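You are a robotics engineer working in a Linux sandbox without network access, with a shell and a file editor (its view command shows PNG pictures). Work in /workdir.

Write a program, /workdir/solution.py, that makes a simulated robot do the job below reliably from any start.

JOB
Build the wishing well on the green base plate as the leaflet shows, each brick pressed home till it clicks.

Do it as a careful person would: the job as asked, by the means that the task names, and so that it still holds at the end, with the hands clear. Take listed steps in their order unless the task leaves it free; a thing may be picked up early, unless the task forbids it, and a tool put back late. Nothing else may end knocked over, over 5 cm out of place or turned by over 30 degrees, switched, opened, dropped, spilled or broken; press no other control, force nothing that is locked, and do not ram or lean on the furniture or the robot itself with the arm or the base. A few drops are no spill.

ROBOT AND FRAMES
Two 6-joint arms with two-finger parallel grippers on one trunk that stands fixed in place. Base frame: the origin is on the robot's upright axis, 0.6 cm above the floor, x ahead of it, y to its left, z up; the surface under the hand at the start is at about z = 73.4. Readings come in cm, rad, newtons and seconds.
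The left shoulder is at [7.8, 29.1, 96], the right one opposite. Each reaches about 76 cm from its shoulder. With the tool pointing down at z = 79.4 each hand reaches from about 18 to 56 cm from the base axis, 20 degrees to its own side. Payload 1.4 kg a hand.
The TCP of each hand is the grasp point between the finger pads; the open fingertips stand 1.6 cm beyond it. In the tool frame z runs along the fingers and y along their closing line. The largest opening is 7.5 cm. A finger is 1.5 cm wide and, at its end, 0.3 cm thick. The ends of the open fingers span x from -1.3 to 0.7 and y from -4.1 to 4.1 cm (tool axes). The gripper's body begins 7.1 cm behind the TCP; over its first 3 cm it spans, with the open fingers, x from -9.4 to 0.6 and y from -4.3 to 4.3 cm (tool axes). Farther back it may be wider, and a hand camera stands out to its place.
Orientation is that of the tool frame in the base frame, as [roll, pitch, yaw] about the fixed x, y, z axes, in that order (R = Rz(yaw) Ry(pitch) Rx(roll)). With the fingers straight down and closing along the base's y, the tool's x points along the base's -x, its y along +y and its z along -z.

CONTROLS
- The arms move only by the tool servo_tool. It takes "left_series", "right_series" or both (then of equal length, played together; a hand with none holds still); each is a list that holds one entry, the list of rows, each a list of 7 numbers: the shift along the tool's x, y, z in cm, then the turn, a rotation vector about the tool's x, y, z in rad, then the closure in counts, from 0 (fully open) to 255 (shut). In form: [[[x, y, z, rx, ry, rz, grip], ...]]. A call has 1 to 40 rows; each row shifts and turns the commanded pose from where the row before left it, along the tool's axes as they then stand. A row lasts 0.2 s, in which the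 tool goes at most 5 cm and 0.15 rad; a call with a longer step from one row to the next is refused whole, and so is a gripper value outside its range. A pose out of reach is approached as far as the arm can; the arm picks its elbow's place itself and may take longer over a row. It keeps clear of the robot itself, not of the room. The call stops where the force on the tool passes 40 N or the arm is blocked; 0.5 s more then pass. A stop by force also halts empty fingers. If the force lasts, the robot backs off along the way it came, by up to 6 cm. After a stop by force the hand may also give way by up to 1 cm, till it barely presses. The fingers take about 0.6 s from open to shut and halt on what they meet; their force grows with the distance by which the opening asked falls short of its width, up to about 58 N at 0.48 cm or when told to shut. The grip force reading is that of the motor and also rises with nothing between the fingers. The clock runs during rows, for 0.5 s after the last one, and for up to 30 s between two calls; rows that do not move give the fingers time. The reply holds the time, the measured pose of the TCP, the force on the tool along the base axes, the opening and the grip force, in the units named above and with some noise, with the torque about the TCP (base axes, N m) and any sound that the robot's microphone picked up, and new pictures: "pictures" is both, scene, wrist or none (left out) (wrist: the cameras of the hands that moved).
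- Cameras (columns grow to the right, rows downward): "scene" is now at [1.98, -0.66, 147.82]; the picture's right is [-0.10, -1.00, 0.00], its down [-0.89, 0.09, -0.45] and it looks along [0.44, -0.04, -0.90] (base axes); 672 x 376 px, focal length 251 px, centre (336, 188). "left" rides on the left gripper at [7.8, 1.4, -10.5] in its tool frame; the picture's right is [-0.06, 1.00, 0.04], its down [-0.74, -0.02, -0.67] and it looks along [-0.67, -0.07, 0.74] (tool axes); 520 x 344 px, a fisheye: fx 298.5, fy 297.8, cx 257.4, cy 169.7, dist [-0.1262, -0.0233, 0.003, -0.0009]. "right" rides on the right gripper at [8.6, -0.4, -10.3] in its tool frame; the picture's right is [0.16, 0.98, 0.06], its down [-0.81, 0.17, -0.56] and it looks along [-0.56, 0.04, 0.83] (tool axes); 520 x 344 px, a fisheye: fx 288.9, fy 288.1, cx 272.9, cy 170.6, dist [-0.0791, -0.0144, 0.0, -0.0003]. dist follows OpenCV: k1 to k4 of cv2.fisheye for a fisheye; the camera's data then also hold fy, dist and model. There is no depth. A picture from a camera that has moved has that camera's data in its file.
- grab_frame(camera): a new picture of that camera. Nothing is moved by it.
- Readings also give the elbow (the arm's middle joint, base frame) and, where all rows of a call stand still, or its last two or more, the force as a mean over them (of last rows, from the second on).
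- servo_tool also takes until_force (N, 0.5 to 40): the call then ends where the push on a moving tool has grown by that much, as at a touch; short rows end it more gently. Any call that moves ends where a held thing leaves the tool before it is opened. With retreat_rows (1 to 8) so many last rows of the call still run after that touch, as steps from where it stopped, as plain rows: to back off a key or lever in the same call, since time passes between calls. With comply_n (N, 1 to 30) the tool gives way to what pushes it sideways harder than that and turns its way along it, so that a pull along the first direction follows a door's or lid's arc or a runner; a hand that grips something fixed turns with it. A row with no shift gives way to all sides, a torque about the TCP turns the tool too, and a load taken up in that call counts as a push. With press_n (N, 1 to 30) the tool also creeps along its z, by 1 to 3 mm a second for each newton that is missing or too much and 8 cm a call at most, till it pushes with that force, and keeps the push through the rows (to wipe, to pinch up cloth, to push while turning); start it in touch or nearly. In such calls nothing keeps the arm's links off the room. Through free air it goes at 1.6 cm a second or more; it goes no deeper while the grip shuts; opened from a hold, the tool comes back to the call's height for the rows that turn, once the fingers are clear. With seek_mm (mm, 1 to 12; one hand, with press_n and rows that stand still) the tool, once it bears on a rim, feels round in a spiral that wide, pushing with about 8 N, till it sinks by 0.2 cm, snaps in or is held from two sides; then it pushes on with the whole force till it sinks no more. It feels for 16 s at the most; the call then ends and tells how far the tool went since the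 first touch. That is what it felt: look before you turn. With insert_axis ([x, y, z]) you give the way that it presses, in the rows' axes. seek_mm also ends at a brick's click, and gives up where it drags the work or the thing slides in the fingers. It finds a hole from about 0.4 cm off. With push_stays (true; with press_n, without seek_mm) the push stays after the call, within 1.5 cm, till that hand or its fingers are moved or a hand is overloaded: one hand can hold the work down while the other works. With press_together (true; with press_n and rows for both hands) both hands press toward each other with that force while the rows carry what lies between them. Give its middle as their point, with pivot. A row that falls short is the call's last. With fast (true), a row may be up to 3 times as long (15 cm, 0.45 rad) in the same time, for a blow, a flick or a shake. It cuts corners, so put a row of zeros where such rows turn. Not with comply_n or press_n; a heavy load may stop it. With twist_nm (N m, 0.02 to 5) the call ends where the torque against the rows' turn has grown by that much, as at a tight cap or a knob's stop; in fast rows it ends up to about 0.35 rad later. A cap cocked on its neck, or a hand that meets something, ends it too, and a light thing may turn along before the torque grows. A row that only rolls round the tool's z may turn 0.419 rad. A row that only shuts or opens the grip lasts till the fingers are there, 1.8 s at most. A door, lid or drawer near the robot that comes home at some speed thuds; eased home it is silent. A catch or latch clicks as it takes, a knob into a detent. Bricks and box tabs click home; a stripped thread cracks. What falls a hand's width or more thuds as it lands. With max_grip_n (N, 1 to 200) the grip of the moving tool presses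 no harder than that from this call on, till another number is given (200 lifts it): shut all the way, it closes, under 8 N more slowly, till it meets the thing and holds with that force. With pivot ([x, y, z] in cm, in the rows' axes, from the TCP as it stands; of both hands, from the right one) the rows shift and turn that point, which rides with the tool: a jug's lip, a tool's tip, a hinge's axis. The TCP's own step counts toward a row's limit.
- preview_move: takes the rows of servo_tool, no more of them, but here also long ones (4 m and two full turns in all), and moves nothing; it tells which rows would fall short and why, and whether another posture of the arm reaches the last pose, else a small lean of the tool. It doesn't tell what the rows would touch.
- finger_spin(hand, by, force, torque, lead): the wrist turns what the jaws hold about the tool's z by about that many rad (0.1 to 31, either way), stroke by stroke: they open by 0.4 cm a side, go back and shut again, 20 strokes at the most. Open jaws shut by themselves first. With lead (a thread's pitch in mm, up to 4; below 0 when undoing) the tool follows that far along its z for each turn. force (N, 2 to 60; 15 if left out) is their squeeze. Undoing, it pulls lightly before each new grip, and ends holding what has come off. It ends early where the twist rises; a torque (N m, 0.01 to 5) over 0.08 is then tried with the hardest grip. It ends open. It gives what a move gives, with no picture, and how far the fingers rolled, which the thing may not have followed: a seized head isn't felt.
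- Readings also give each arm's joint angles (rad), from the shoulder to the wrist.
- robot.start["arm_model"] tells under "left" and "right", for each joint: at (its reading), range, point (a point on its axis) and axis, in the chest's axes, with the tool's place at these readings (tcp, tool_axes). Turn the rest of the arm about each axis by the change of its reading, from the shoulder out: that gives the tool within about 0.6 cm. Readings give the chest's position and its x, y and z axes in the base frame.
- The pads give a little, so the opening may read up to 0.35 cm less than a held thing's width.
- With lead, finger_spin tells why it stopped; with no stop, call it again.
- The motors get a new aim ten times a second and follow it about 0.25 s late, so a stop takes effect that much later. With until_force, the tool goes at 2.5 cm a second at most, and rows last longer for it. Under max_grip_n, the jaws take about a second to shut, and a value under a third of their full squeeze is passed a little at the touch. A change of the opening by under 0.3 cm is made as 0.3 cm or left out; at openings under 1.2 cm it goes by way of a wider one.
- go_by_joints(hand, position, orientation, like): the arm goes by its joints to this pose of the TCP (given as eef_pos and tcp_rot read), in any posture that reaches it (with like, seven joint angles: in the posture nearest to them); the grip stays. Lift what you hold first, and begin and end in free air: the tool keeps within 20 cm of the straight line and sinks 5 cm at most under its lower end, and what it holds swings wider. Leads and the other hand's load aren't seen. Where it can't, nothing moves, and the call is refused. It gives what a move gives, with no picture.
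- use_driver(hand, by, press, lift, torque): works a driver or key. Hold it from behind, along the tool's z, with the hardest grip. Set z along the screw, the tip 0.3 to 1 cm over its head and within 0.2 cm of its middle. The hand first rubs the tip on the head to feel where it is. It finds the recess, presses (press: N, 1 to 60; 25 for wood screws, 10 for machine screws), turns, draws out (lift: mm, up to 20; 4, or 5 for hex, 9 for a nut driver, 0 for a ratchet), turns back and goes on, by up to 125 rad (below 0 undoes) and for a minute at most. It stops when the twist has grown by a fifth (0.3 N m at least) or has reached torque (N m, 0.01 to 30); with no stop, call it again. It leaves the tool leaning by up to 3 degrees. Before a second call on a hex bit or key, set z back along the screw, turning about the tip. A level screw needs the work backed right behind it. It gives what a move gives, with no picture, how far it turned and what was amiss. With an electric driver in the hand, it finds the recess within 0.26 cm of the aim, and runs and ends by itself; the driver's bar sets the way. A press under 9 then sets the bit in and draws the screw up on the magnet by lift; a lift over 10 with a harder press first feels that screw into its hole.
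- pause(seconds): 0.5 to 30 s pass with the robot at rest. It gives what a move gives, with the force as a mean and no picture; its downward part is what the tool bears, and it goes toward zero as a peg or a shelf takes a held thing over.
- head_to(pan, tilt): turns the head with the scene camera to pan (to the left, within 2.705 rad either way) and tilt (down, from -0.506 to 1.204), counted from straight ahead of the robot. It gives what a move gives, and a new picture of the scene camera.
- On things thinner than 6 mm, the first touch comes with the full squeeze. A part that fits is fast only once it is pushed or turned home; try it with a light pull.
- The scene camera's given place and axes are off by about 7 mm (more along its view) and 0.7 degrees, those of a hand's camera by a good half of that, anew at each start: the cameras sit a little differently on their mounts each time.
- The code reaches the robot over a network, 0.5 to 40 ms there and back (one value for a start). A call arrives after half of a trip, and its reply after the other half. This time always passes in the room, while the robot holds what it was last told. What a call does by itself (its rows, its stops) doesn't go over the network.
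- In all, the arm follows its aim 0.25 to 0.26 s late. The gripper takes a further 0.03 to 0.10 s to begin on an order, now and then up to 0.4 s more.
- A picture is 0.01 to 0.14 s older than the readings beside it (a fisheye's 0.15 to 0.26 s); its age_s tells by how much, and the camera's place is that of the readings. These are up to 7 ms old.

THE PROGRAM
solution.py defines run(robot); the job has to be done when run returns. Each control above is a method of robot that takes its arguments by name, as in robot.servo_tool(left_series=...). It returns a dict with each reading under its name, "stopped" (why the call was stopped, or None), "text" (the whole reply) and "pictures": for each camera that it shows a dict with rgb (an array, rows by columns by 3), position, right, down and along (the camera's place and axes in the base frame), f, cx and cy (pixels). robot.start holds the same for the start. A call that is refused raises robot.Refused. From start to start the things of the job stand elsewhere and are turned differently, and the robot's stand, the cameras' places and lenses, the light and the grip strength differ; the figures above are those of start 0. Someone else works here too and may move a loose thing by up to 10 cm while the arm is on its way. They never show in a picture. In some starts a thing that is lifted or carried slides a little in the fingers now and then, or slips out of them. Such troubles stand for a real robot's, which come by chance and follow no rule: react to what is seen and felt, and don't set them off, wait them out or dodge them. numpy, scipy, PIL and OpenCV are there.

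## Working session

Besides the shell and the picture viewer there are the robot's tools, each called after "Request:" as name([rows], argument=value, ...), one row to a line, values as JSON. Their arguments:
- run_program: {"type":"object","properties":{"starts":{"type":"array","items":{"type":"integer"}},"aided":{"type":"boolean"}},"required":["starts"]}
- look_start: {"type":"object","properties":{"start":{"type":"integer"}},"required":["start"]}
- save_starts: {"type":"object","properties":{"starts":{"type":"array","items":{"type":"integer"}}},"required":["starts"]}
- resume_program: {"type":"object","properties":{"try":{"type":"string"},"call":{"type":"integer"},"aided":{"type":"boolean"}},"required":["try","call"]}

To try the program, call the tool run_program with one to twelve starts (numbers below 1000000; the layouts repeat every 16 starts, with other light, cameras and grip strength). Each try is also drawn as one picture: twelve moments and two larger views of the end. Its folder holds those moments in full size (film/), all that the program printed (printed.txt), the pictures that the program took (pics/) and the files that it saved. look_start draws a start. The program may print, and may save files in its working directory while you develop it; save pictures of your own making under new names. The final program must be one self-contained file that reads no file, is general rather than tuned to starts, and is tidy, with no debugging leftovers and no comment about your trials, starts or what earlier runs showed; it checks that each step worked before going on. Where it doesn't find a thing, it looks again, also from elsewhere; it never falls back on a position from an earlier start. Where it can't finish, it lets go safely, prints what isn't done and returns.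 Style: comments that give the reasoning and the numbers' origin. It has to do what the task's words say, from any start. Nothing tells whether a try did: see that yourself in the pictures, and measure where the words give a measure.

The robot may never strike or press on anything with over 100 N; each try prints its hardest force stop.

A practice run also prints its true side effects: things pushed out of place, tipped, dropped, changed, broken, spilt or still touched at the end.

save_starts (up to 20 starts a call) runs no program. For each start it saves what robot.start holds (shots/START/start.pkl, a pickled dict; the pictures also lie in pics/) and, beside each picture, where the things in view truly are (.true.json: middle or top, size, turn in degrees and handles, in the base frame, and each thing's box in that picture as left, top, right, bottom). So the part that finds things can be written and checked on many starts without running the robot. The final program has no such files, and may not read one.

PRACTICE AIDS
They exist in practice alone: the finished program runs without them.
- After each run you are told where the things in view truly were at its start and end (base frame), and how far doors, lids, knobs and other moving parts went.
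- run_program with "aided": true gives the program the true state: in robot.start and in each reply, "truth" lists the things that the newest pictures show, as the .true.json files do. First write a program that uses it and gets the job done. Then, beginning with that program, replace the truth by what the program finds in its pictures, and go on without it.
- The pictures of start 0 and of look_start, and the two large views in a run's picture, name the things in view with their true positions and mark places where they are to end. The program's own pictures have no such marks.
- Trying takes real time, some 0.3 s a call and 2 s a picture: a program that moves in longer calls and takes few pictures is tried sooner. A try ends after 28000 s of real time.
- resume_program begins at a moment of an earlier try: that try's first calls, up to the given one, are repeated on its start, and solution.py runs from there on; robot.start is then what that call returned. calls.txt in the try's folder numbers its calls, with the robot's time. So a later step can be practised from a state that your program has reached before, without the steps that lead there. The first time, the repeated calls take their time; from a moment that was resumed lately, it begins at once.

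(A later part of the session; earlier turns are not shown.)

```bash
cd /workdir && cmp solution.py runs/045_start274/solution.py && echo same && python - <<'E'
import glob,numpy as np,collections
for d in sorted(glob.glob('runs/045_*')):
    L=[l.split() for l in open(d+'/calls.txt')]
    t=np.array([float(l[1]) for l in L]); dt=np.diff(t)
    print(d[-3:],len(L),t[-1],'median %.2f'%np.median(dt),'n>10s',(dt>10).sum(),'sum>10s %.0f'%dt[dt>10].sum(),'pics',len(glob.glob(d+'/pics/*.png')),collections.Counter(' '.join(l[3:]) for l in L))
L=[l.split() for l in open('runs/045_start274/calls.txt')]
t=np.array([float(l[1]) for l in L])
print([(i,t[i]) for i in range(0,len(t),50)])
E
grep -n "print(" solution.py; grep -n -E "open\(|pickle|truth|imwrite|imread|np\.load|np\.save" solution.py; sed -n 1,60p solution.py
```

```text
same
262 935 1480.2 median 0.90 n>10s 10 sum>10s 113 pics 193 Counter({'servo_tool': 934, 'head_to': 1})
263 1114 1528.0 median 0.90 n>10s 5 sum>10s 65 pics 221 Counter({'servo_tool': 1113, 'head_to': 1})
264 968 1423.7 median 0.90 n>10s 9 sum>10s 110 pics 207 Counter({'servo_tool': 967, 'head_to': 1})
265 1053 1503.4 median 0.90 n>10s 5 sum>10s 60 pics 212 Counter({'servo_tool': 1052, 'head_to': 1})
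266 905 1559.9 median 0.90 n>10s 15 sum>10s 190 pics 205 Counter({'servo_tool': 904, 'head_to': 1})
267 867 1217.8 median 0.90 n>10s 5 sum>10s 63 pics 189 Counter({'servo_tool': 866, 'head_to': 1})
268 847 1364.9 median 0.90 n>10s 8 sum>10s 117 pics 185 Counter({'servo_tool': 846, 'head_to': 1})
269 890 1217.5 median 0.80 n>10s 3 sum>10s 45 pics 198 Counter({'servo_tool': 889, 'head_to': 1})
270 1159 1624.5 median 0.90 n>10s 4 sum>10s 54 pics 231 Counter({'servo_tool': 1158, 'head_to': 1})
271 928 1296.6 median 0.90 n>10s 6 sum>10s 70 pics 198 Counter({'servo_tool': 927, 'head_to': 1})
272 940 1386.1 median 0.90 n>10s 6 sum>10s 72 pics 197 Counter({'servo_tool': 939, 'head_to': 1})
274 1083 2324.7 median 0.90 n>10s 45 sum>10s 772 pics 260 Counter({'servo_tool': 1082, 'head_to': 1})
[(0, np.float64(4.8)), (50, np.float64(177.9)), (100, np.float64(296.2)), (150, np.float64(459.1)), (200, np.float64(544.9)), (250, np.float64(955.5)), (300, np.float64(1224.4)), (350, np.float64(1285.7)), (400, np.float64(1344.5)), (450, np.float64(1424.7)), (500, np.float64(1498.7)), (550, np.float64(1586.7)), (600, np.float64(1659.2)), (650, np.float64(1728.3)), (700, np.float64(1799.2)), (750, np.float64(1888.7)), (800, np.float64(1952.6)), (850, np.float64(2030.5)), (900, np.float64(2082.1)), (950, np.float64(2138.2)), (1000, np.float64(2232.5)), (1050, np.float64(2286.5))]
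2248:                    print(f"The {kind.name} sits flush, but no click was heard.")
2364:            print("The wishing well is built.")
2366:            print(f"Stopped, since {trouble}. Not built in:",
"""Builds the wishing well on the green base plate, in the leaflet's order.

The studs allow a miss of half a millimetre, and the arms' readings are off by ten times that.
So the arms first calibrate themselves on the base plate, and each brick is then placed by
pictures that show it and the well together, and at last by feel. For each brick:

1. find it in the hands' pictures, and plan a grasp that suits both it and its seat (it is set
   down on the way, or raked nearer, where no single grasp does);
2. take it, and measure how it sits in the fingers;
3. lower it on to the studs, and slide it till they catch it;
4. press till it clicks, let go, and check in a picture that it is home.

A step that fails raises Trouble; the hands are then emptied and the brick is looked for anew.
"""

import re
from collections import namedtuple
from contextlib import suppress
from functools import cache, cached_property
from itertools import product

import cv2
import numpy as np
from scipy import ndimage
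from scipy.optimize import least_squares
from scipy.spatial.transform import Rotation

# --------------------------------------------------------------------------------------
# Poses (4 x 4 matrices; cm and rad)
# --------------------------------------------------------------------------------------

DEG = np.pi / 180
UP = np.array([0.0, 0.0, 1.0])
DOWN = np.diag([-1.0, 1.0, -1.0])  # the tool's axes with the fingers straight down


def rot(vector):
    return cv2.Rodrigues(np.asarray(vector, float))[0]


def rotvec(R):
    return Rotation.from_matrix(R).as_rotvec()


def rot_x(angle):
    return rot([angle, 0, 0])


def rot_y(angle):
    return rot([0, angle, 0])


def rot_z(angle):
    return rot([0, 0, angle])


def pose(R=np.eye(3), p=(0, 0, 0)):
    T = np.eye(4)
    T[:3, :3], T[:3, 3] = R, p
    return T
```

View /workdir/runs/045_start274/film.png

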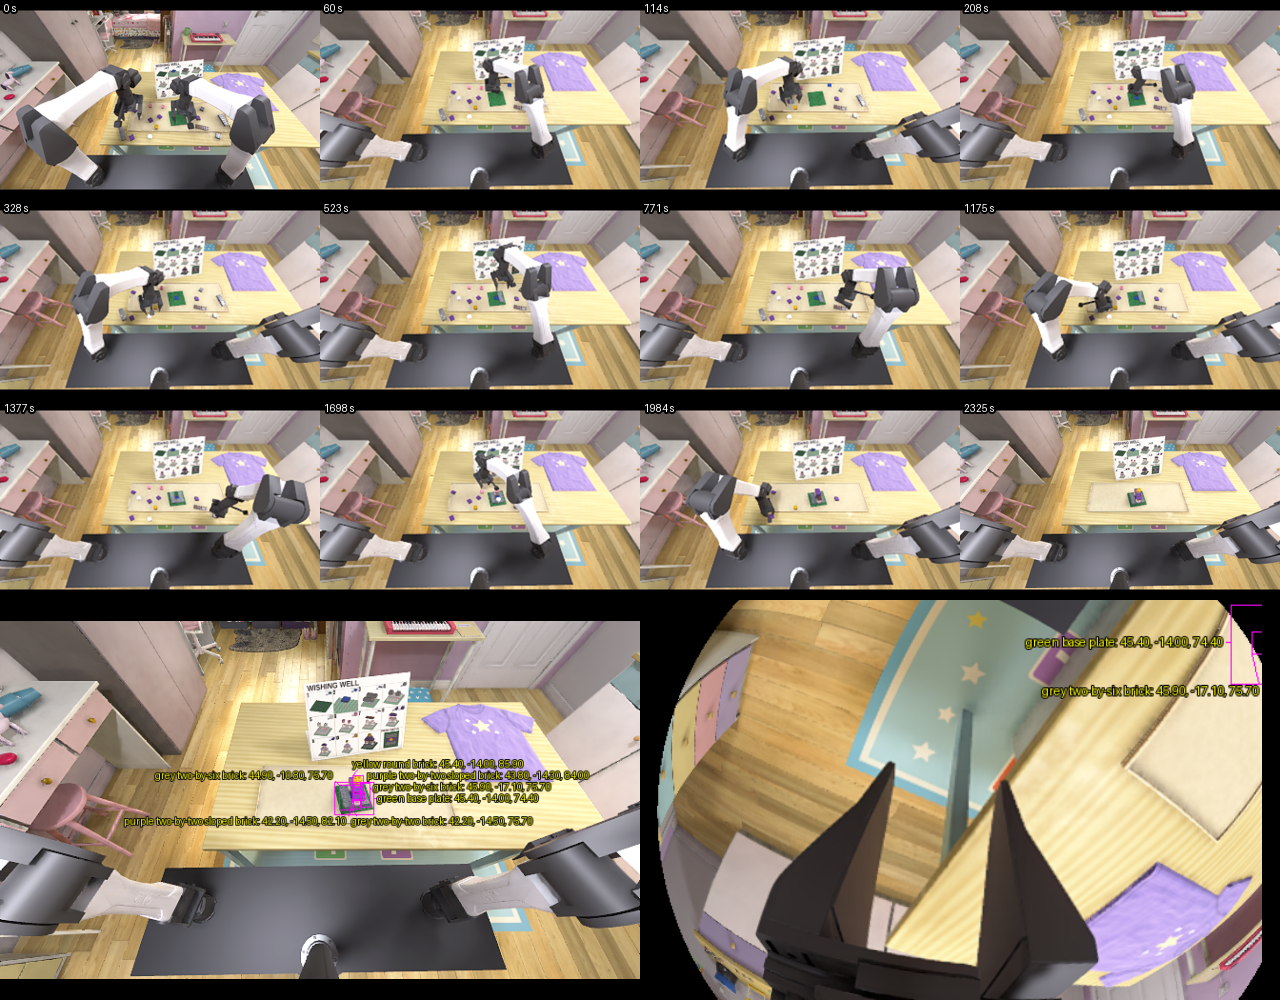

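```bash
cd /workdir && python - <<'E'
import glob,cv2,numpy as np
fs=sorted(glob.glob('runs/045_start274/pics/*.png'),key=lambda f:int(f.split('/')[-1].split('_')[0]))
print([f.split('/')[-1][:-4] for f in fs][30:130])
E
sed -n 195,300p runs/045_start274/calls.txt | awk '{printf "%s:%s ",$1,$2}'; echo; ls runs/045_start274/pics | head -5; cat $(ls runs/045_start274/pics/*.json | sed -n 50p) | head -c 700
```

```text
['113_right', '115_right', '117_right', '120_right', '122_right', '125_right', '129_left', '131_left', '134_left', '136_left', '139_left', '142_left', '144_left', '147_left', '149_left', '153_right', '155_right', '160_right', '165_right', '167_right', '170_right', '174_right', '179_right', '188_right', '203_right', '216_right', '227_right', '229_right', '232_right', '234_right', '236_right', '238_right', '241_right', '243_right', '245_right', '249_left', '251_left', '254_left', '256_left', '258_left', '261_left', '263_left', '265_left', '267_left', '272_right', '274_right', '277_right', '279_right', '281_right', '284_right', '286_right', '289_right', '291_right', '294_right', '296_right', '300_left', '302_left', '305_left', '307_left', '310_left', '312_left', '314_left', '319_left', '324_left', '338_right', '340_right', '345_right', '350_right', '352_right', '354_right', '360_right', '365_right', '374_right', '388_right', '400_right', '413_right', '416_right', '418_right', '423_right', '431_right', '433_right', '435_right', '440_right', '448_right', '452_right', '459_right', '462_right', '465_right', '470_right', '475_right', '477_right', '479_right', '486_right', '492_right', '498_right', '503_right', '514_right', '517_right', '520_right', '526_right']
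195:515.1 196:523.1 197:523.9 198:535.3 199:536.0 200:544.1 201:544.9 202:550.2 203:550.9 204:555.9 205:556.6 206:568.2 207:569.0 208:578.7 209:579.5 210:593.4 211:600.4 212:601.1 213:616.2 214:617.0 215:630.5 216:631.3 217:643.9 218:644.7 219:660.2 220:661.0 221:674.6 222:675.4 223:687.8 224:688.5 225:696.8 226:697.5 227:707.9 228:708.7 229:714.1 230:717.9 231:724.8 232:725.6 233:743.0 234:743.8 235:771.0 236:771.7 237:784.7 238:785.4 239:797.9 240:798.6 241:815.6 242:816.4 243:840.0 244:840.7 245:867.3 246:868.1 247:896.0 248:896.7 249:929.1 250:929.8 251:955.5 252:956.3 253:975.2 254:980.7 255:981.5 256:1012.8 257:1013.5 258:1046.3 259:1047.0 260:1081.4 261:1082.2 262:1112.1 263:1112.8 264:1145.0 265:1145.8 266:1158.4 267:1159.1 268:1160.4 269:1161.1 270:1161.9 271:1162.6 272:1163.4 273:1164.6 274:1165.3 275:1166.8 276:1167.7 277:1168.5 278:1175.4 279:1176.2 280:1176.9 281:1177.7 282:1178.4 283:1179.4 284:1180.3 285:1181.7 286:1190.3 287:1191.6 288:1200.2 289:1202.2 290:1202.9 291:1214.9 292:1215.7 293:1216.8 294:1217.7 295:1218.7 296:1219.4 297:1220.2 298:1221.1 299:1222.0 300:1223.4 
000_left.json
000_left.png
000_right.json
000_right.png
000_scene.json
{"position": [26.56, 2.62, 88.23], "right": [-0.2201, 0.9752, -0.022], "down": [0.6108, 0.1554, 0.7764], "along": [0.7606, 0.1574, -0.6299], "f": 299.1, "cx": 275.6, "cy": 182.3, "fy": 298.3, "dist": [-0.113, -0.0248, 0.0026, -0.0006], "model": "fisheye", "age_s": 0.181}
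```

```bash
cd /workdir && sed -n 2195,2374p solution.py
```

```text
        T = right_row(view, kind, view.fit(alone(kind), T, prior, view.hand + well)[0], well)
        miss = offset(plate @ seat, T)
        sight = miss[:3] - inv(plate @ seat)[:3, 3]
        miss[:3] = self.at_rest(seat, miss[:3], sight / sight[2], 0)
        aside = max(norm(miss[:2]), 0.1)  # the farther off, the more easily edges match by chance
        return miss if match > 0.2 + aside / 2 and aside < 0.6 and miss[2] > -0.3 else None

    def press_on_top(self, grasp, point):
        """Presses on a point with the lower corner of the shut fingertips.

        To reach the far end of a long brick, the hand may have to point farther out. Beyond 25
        degrees in all, its wrist would bend so far that the robot took it for blocked."""
        arm = grasp.arm
        for pitch in np.arange(0, min(12, 26 - grasp.tilt), 2) * DEG:
            T = pose(rot(rot_z(bearing(arm, point)) @ [0, -pitch, 0])) @ arm.pose
            corners = tip_corners(T)
            share = np.clip(0.5 + (corners[0, 2] - corners[1, 2]) / 0.25, 0.1, 0.9)
            T = shift(*point - (1 - share) * corners[0] - share * corners[1]) @ T
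            if arm.angles(raised(T, 2.5))[2] > LOWEST[2] + 0.15:
                break
        if arm.gap:
            arm.grip(0)
        arm.move(raised(T, 1.2))
        arm.sink(raised(T, -1.2))
        self.press(arm, apply(arm.pose @ inv(T), point), PRESSES_FREE)
        arm.move(raised(arm.pose, 2.5))

    def make_sure(self):
        """The pending brick has to look home and to have clicked.

        Till then it is pressed from above where it stands highest. A long one takes more force
        than the arm may give, so it goes down end by end. One that will not sink is seated anew."""
        site, move = self.site, self.pending
        grasp, seat, arm, kind = move.grasp, move.seat, move.grasp.arm, move.brick.kind
        rounds = 6 if kind.long else 4
        for count in range(rounds + 1):
            miss = self.see_seat(move)
            if miss is None:  # taken for loose by mistake, it would lift the base plate along
                site.relocate(arm)
                miss = self.see_seat(move)
            if miss is None:
                site.lost = clicked(arm)  # then it cannot have gone, so the view must be wrong
                if not site.lost:
                    self.pending, self.last_seen = None, (site.plate @ seat)[:3, 3]
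                    site.stock.append(Brick(kind, raised(site.plate @ seat, STUD_H)))
                raise Trouble(f"the {kind.name} is not on its seat")
            discount_click(arm, miss[2])
            # A brick on two others pops off each but clicks once, so the last sound may decide.
            heard = clicked(arm) or (arm.sounds[-1:] == ["click"] and self.presses > 1)
            askew = norm(miss[3:5]) > 5 * DEG or abs(miss[5]) > 3 * DEG
            aside, proud = norm(miss[:2]), miss[2]
            if aside < 0.2 and proud < 0.2 and (heard or self.presses > 11 and not askew):
                if not heard:
                    print(f"The {kind.name} sits flush, but no click was heard.")
                arm.sounds[:] = [] if clicked(arm) else ["pop"]  # a click may still be to come
                site.well.append((kind, seat, len(site.well)))
                self.to_do = [entry for entry in self.to_do if norm((entry[2] - seat)[:3, 3]) > 0.1]
                self.pending, self.searches, site.vouched = None, 0, False
                self.planner.forgive_seats()
                return
            if aside > 0.15 or proud > 0.5 or count >= rounds / 2 and (askew or proud > 0.25):
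                break
            if count == rounds:
                raise Trouble(f"the {kind.name} does not click")
            spot = np.clip(np.array([-miss[4], miss[3]]) / (3 * DEG), -0.55, 0.55)
            if kind.long:
                spot[0] = 3.0 * (-1) ** self.presses
            elif kind is SLOPE:
                spot[0] = -0.45
            self.presses += 1
            self.press_on_top(grasp, apply(site.plate @ seat, [*spot, proud + kind.top]))
        T, arm.gap = levelled(site.plate @ seat @ nudge(miss)) @ grasp.T, LOOSE
        arm.move(raised(T, kind.top + 0.5))
        arm.sink(T)
        self.close_on(kind, grasp)
        arm.load = Brick(kind, inv(grasp.T))
        self.put_on(move)

    # ---- The whole job ----

    def advance(self):
        """Makes one move toward the next brick of the leaflet."""
        if self.pending:
            self.make_sure()
            return
        step, kind, _ = self.to_do[0]
        seats = [seat for s, k, seat in self.to_do if (s, k) == (step, kind)]
        bricks, middle = self.find(kind), self.site.plate[:3, 3]
        nearer = rot_z(bearing(self.site.nearest_arm(middle), middle)) @ [-DRAW, 0, 0]
        if self.draws < 3 and self.planner.eased_by(nearer, kind, seats):
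            self.draw_plate(nearer)
            return
        move = self.planner.choose(bricks, seats)
        if move.brick is None:
            self.rake(min(bricks, key=lambda brick: brick.middle[0]))
            return
        arm = move.grasp.arm
        move = self.pick(move, seats)
        if move.seat is None:
            self.set_down(arm, move.spot)
            return
        self.planner.failures.append(self.site.plate @ move.seat @ move.grasp.T)
        self.bring_over(arm, move.seat)
        self.presses = 0
        self.put_on(move)
        self.planner.failures.pop()

    def recover(self):
        """Empties the hands, gently, and lifts them clear. A brick that has touched its studs is
        left there, since it may hold fast and would take the loose base plate along."""
        site = self.site
        site.astray = self.to_do[0][1] if self.to_do else None
        for arm in site.working[:]:
            arm.regain_aim()
            if arm.load and self.pending:
                self.let_go(arm)
            elif arm.load:
                arm.grip(0)
                if arm.opening < 1.5:
                    arm.load, self.last_seen = None, tool_tip(arm.pose)
            if site.tray and tool_tip(arm.pose)[2] < site.plate[2, 3] + 16:
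                arm.move(raised(arm.pose, 3.5))
            if site.lost:
                site.relocate(arm)
            if arm.load:
                tool = inv(arm.load.pose)
                ways = self.planner.set_downs(arm.load.kind, arm, tool, site.obstacles())
                self.set_down(arm, cheapest([(0 if site.lost else np.inf, self.origin), *ways])[1])
        if site.lost:
            site.overlook()
            site.relocate(site.nearest_arm(site.plate[:3, 3]))
        if site.lost:
            raise Trouble("the base plate is not to be made out")

    def persist(self, action, done, tries):
        """Repeats an action till its purpose is served, putting things right after a mishap."""
        reasons, tidy = ["it took too many moves"], True
        for _ in range(tries):
            try:
                if not tidy:
                    self.recover()
                tidy = True
                action()
                if done():
                    return
            except (Trouble, self.robot.Refused) as trouble:
                reasons.append(str(trouble))
                tidy = False
                if reasons.count(str(trouble)) > 4:
                    break
        with suppress(Trouble, self.robot.Refused):
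            self.recover()
        raise Trouble(reasons[-1])

    def take_stock(self):
        site = self.site
        hx, side = site.tray.half[0], site.working[0].side
        self.planner.face_plate()
        self.last_seen = site.plate[:3, 3]
        site.sweep([apply(site.tray.frame, [x, y * side, 0])
                    for y in (28, 0, -28) for x in (1 - hx, hx - 9)[::1 if y else -1]], 29)

    def build(self):
        try:
            self.persist(self.site.get_bearings, lambda: True, 4)
            self.persist(self.take_stock, lambda: True, 3)
            while self.to_do:
                left = len(self.to_do)
                self.persist(self.advance, lambda: len(self.to_do) < left, 20)
            print("The wishing well is built.")
        except Trouble as trouble:
            print(f"Stopped, since {trouble}. Not built in:",
                  ", ".join(f"{kind.name} (step {step})" for step, kind, _ in self.to_do))
        for arm in self.site.working[:]:
            with suppress(Trouble):
                self.persist(lambda: self.site.park(arm), lambda: True, 3)


def run(robot):
    Builder(robot).build()
```

```bash
cd /workdir && python - <<'E'
import glob,cv2,numpy as np
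n=lambda f:int(f.split('/')[-1].split('_')[0])
fs=[f for f in sorted(glob.glob('runs/045_start274/pics/*.png'),key=n) if 216<=n(f)<=324]
ims=[]
for f in fs:
    im=cv2.resize(np.ascontiguousarray(cv2.imread(f)[::-1,::-1]),(260,172)); cv2.putText(im,f.split('/')[-1][:-4],(3,165),0,.45,(0,0,255),1); ims.append(im)
while len(ims)%7: ims.append(ims[0]*0)
cv2.imwrite('tmp/m2.png',np.vstack([np.hstack(ims[i:i+7]) for i in range(0,len(ims),7)]))
print(len(fs))
E
```

```text
39
```

View /workdir/tmp/m2.png

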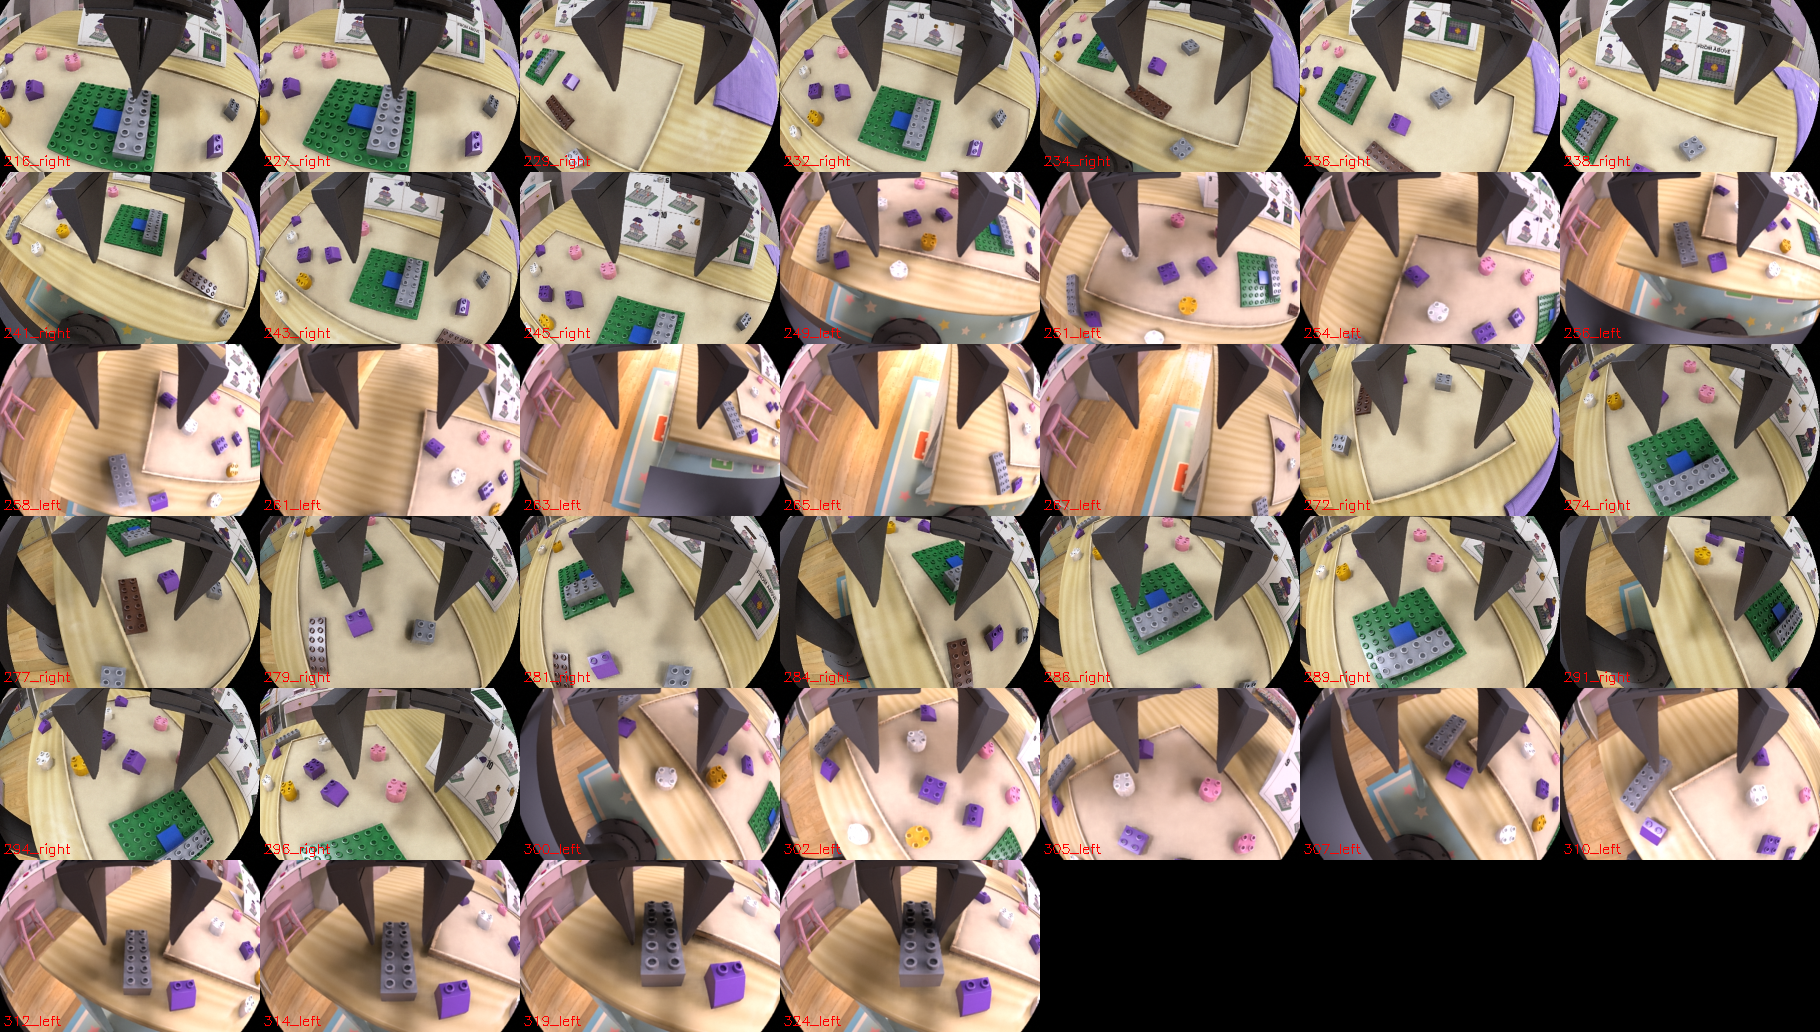

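```bash
cd /workdir && python - <<'E'
import glob,cv2,numpy as np
n=lambda f:int(f.split('/')[-1].split('_')[0])
for d in sorted(glob.glob('runs/045_*')):
    fs=[f for f in sorted(glob.glob(d+'/pics/*.png'),key=n) if 'scene' not in f][30:]
    ims=[]
    for f in fs:
        im=cv2.resize(np.ascontiguousarray(cv2.imread(f)[::-1,::-1][40:344,110:414]),(112,112),interpolation=cv2.INTER_AREA); cv2.putText(im,str(n(f)),(2,108),0,.35,(0,0,255),1); ims.append(im)
    while len(ims)%17: ims.append(ims[0]*0)
    cv2.imwrite('tmp/all_%s.png'%d[-3:],np.vstack([np.hstack(ims[i:i+17]) for i in range(0,len(ims),17)]))
E
grep -n -i -E "\b(trial|trials|earlier run|debug|start [0-9]+|TODO|practice)\b" solution.py; python -m py_compile solution.py && echo compiles
```

```text
609:            # The solver scales its trial steps by the start value, so that must not be zero.
compiles
```

View /workdir/tmp/all_270.png

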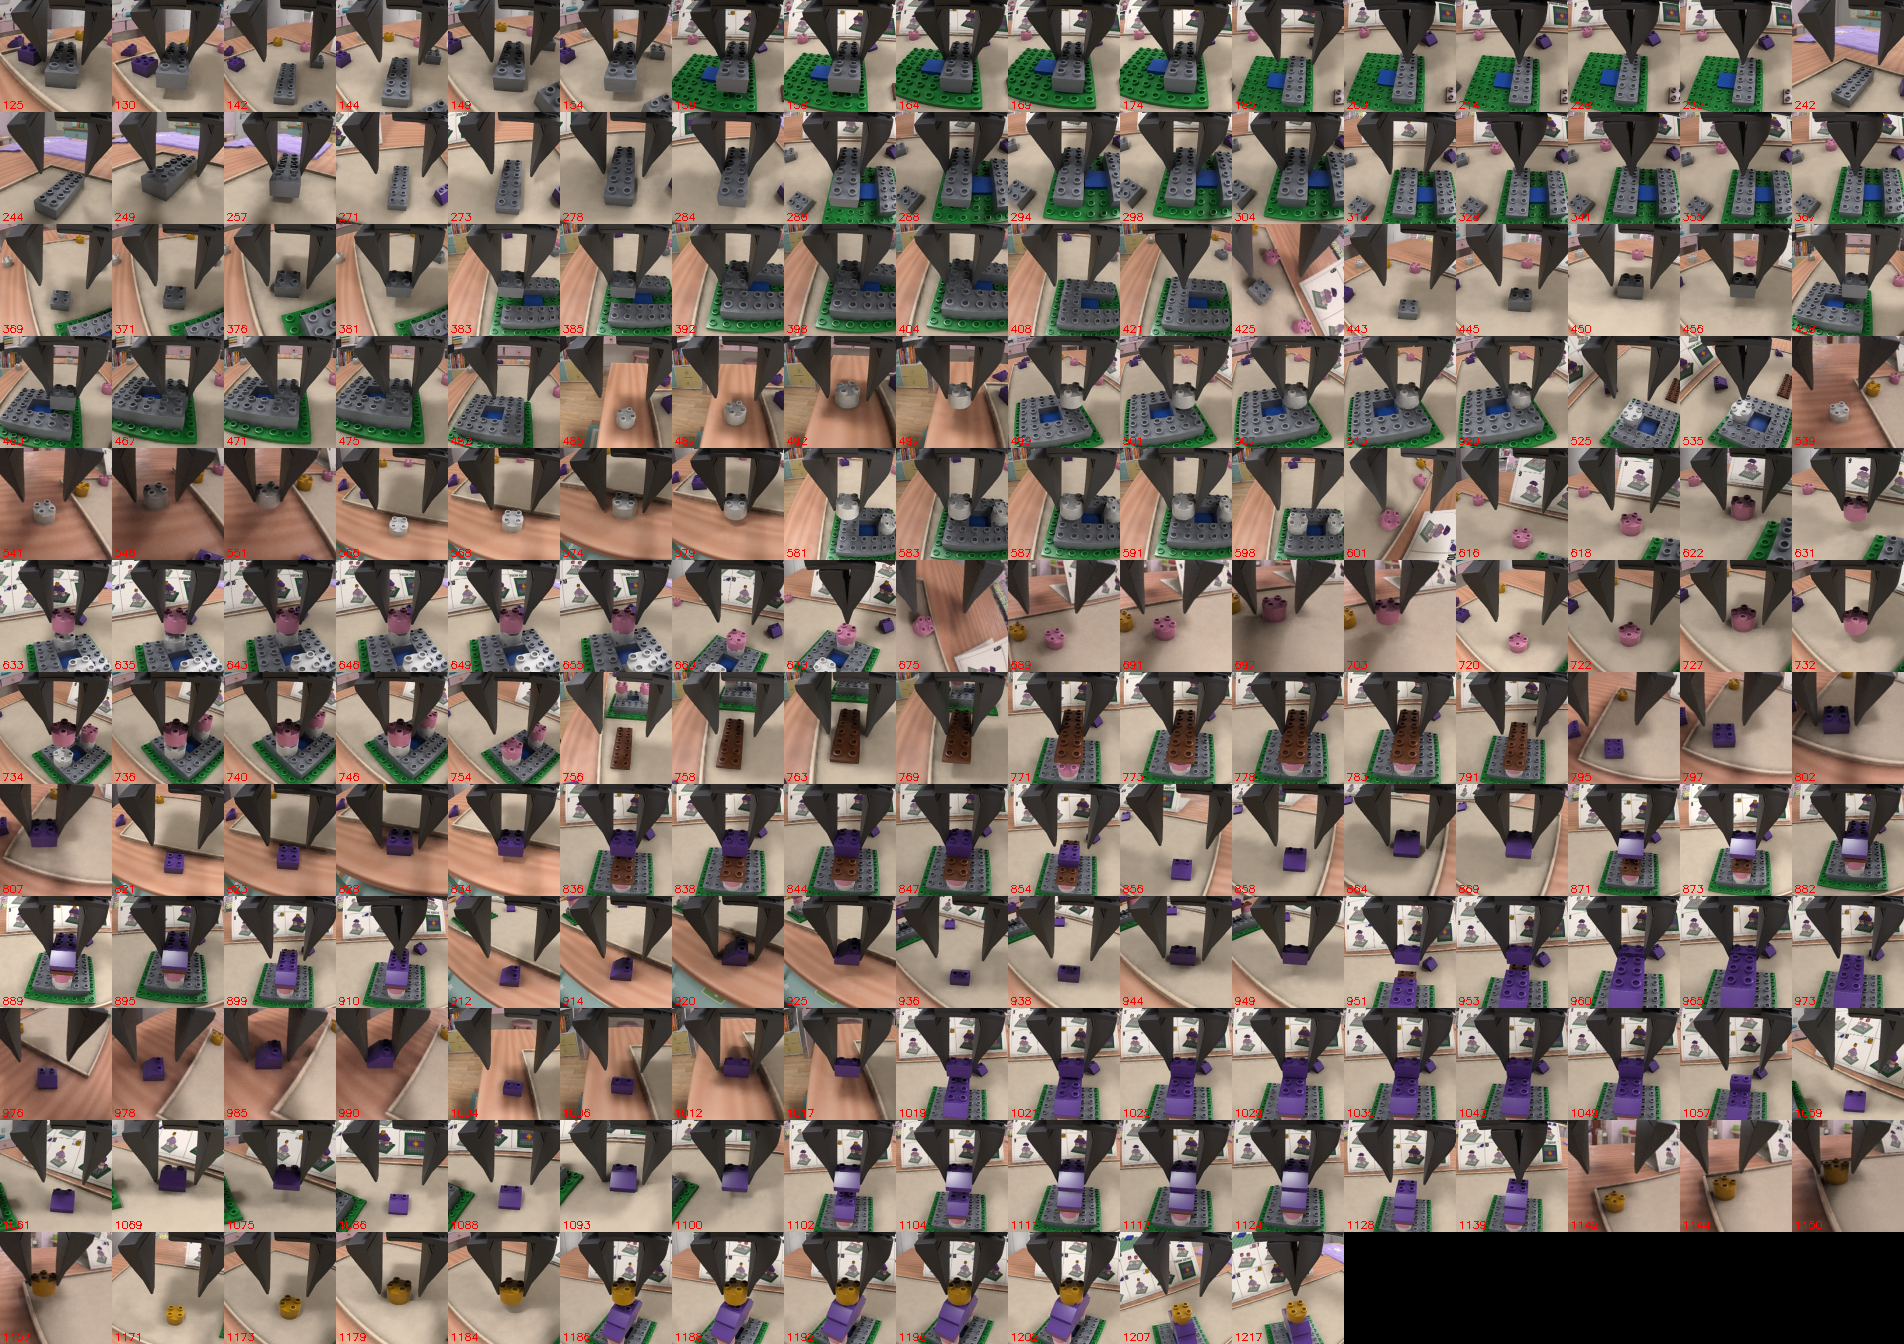

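View /workdir/tmp/all_263.png

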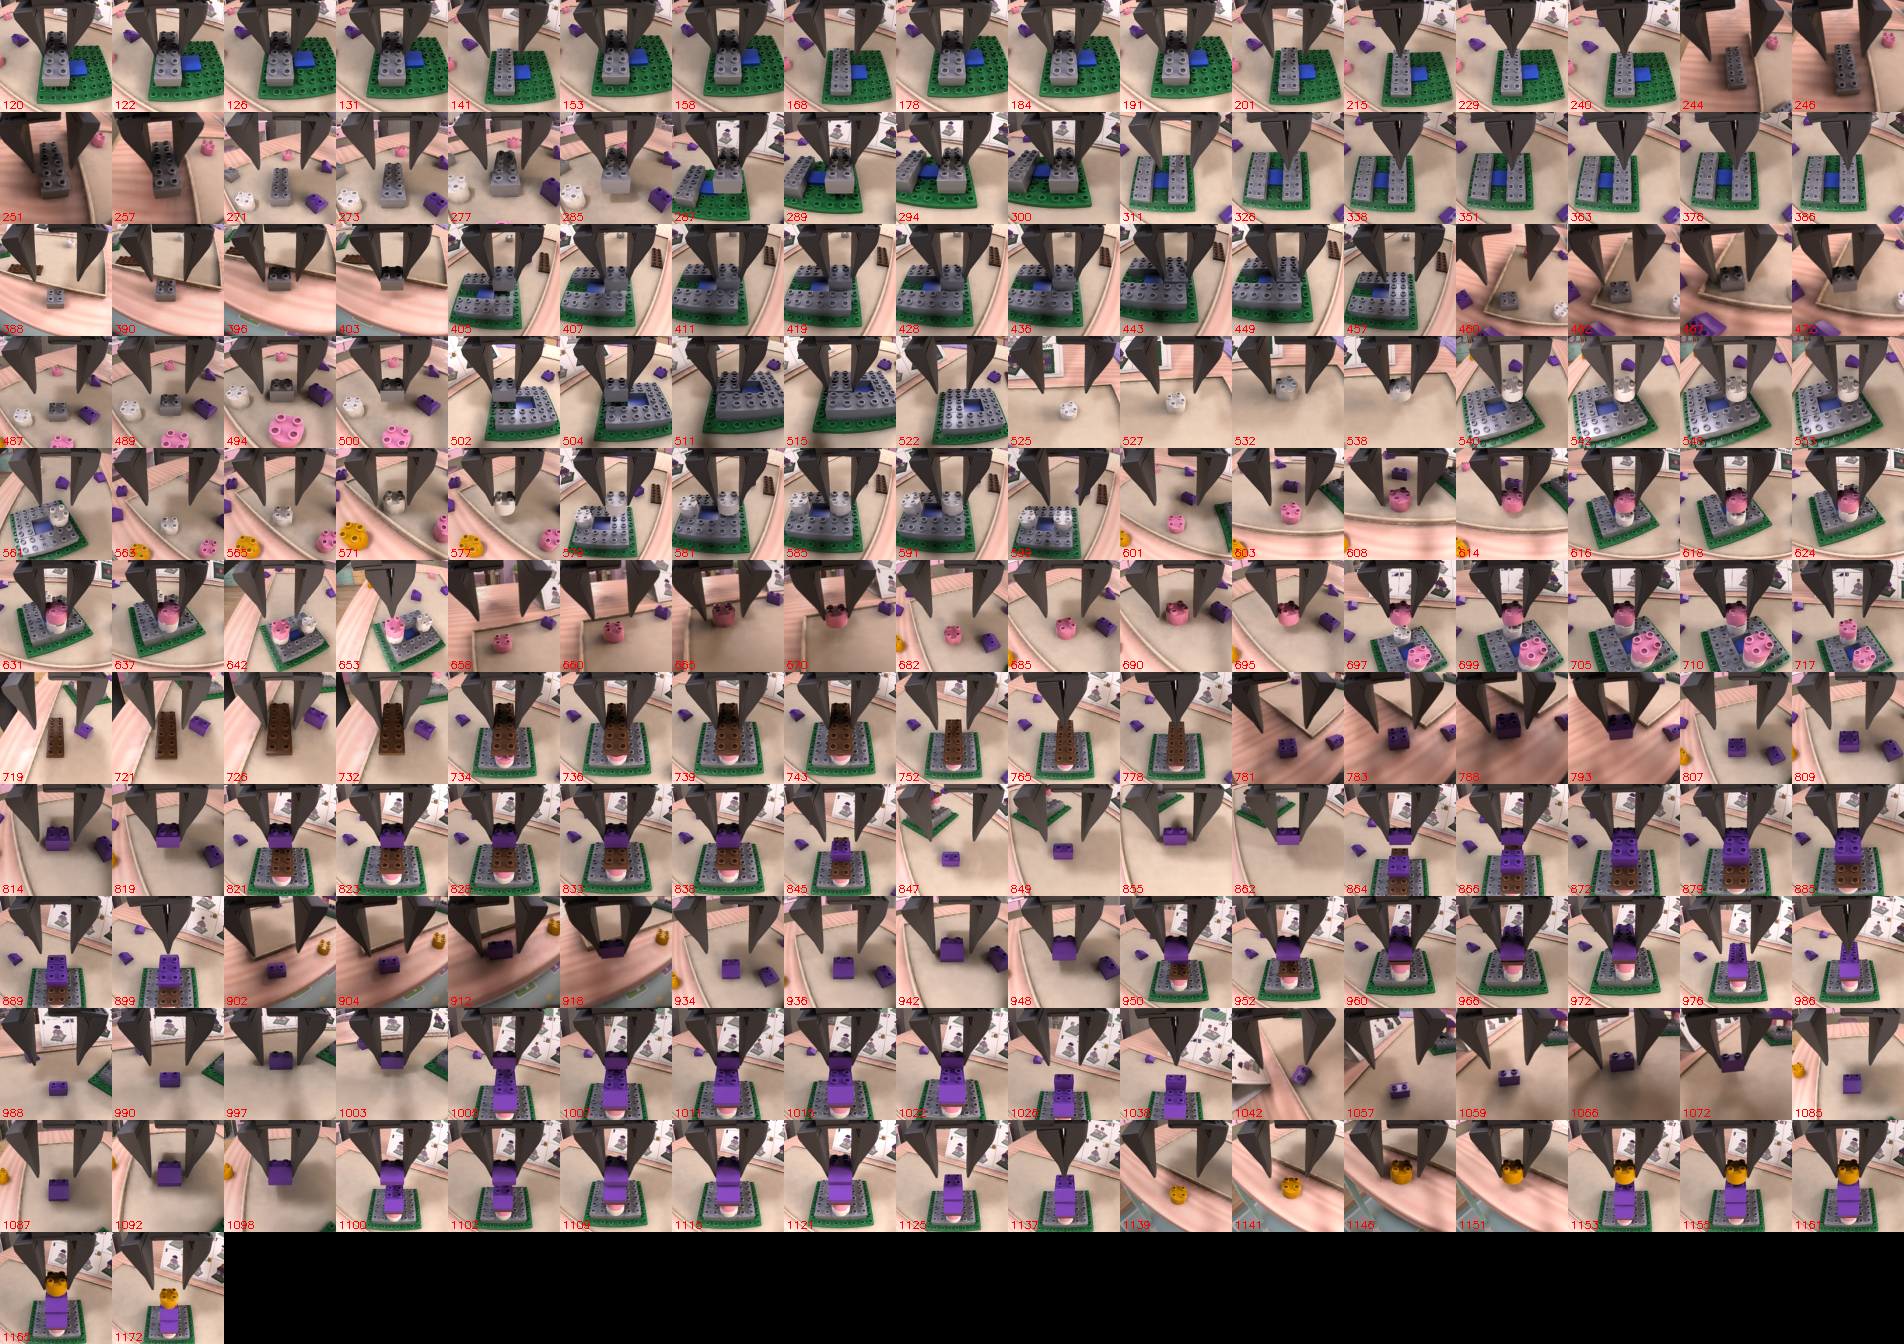

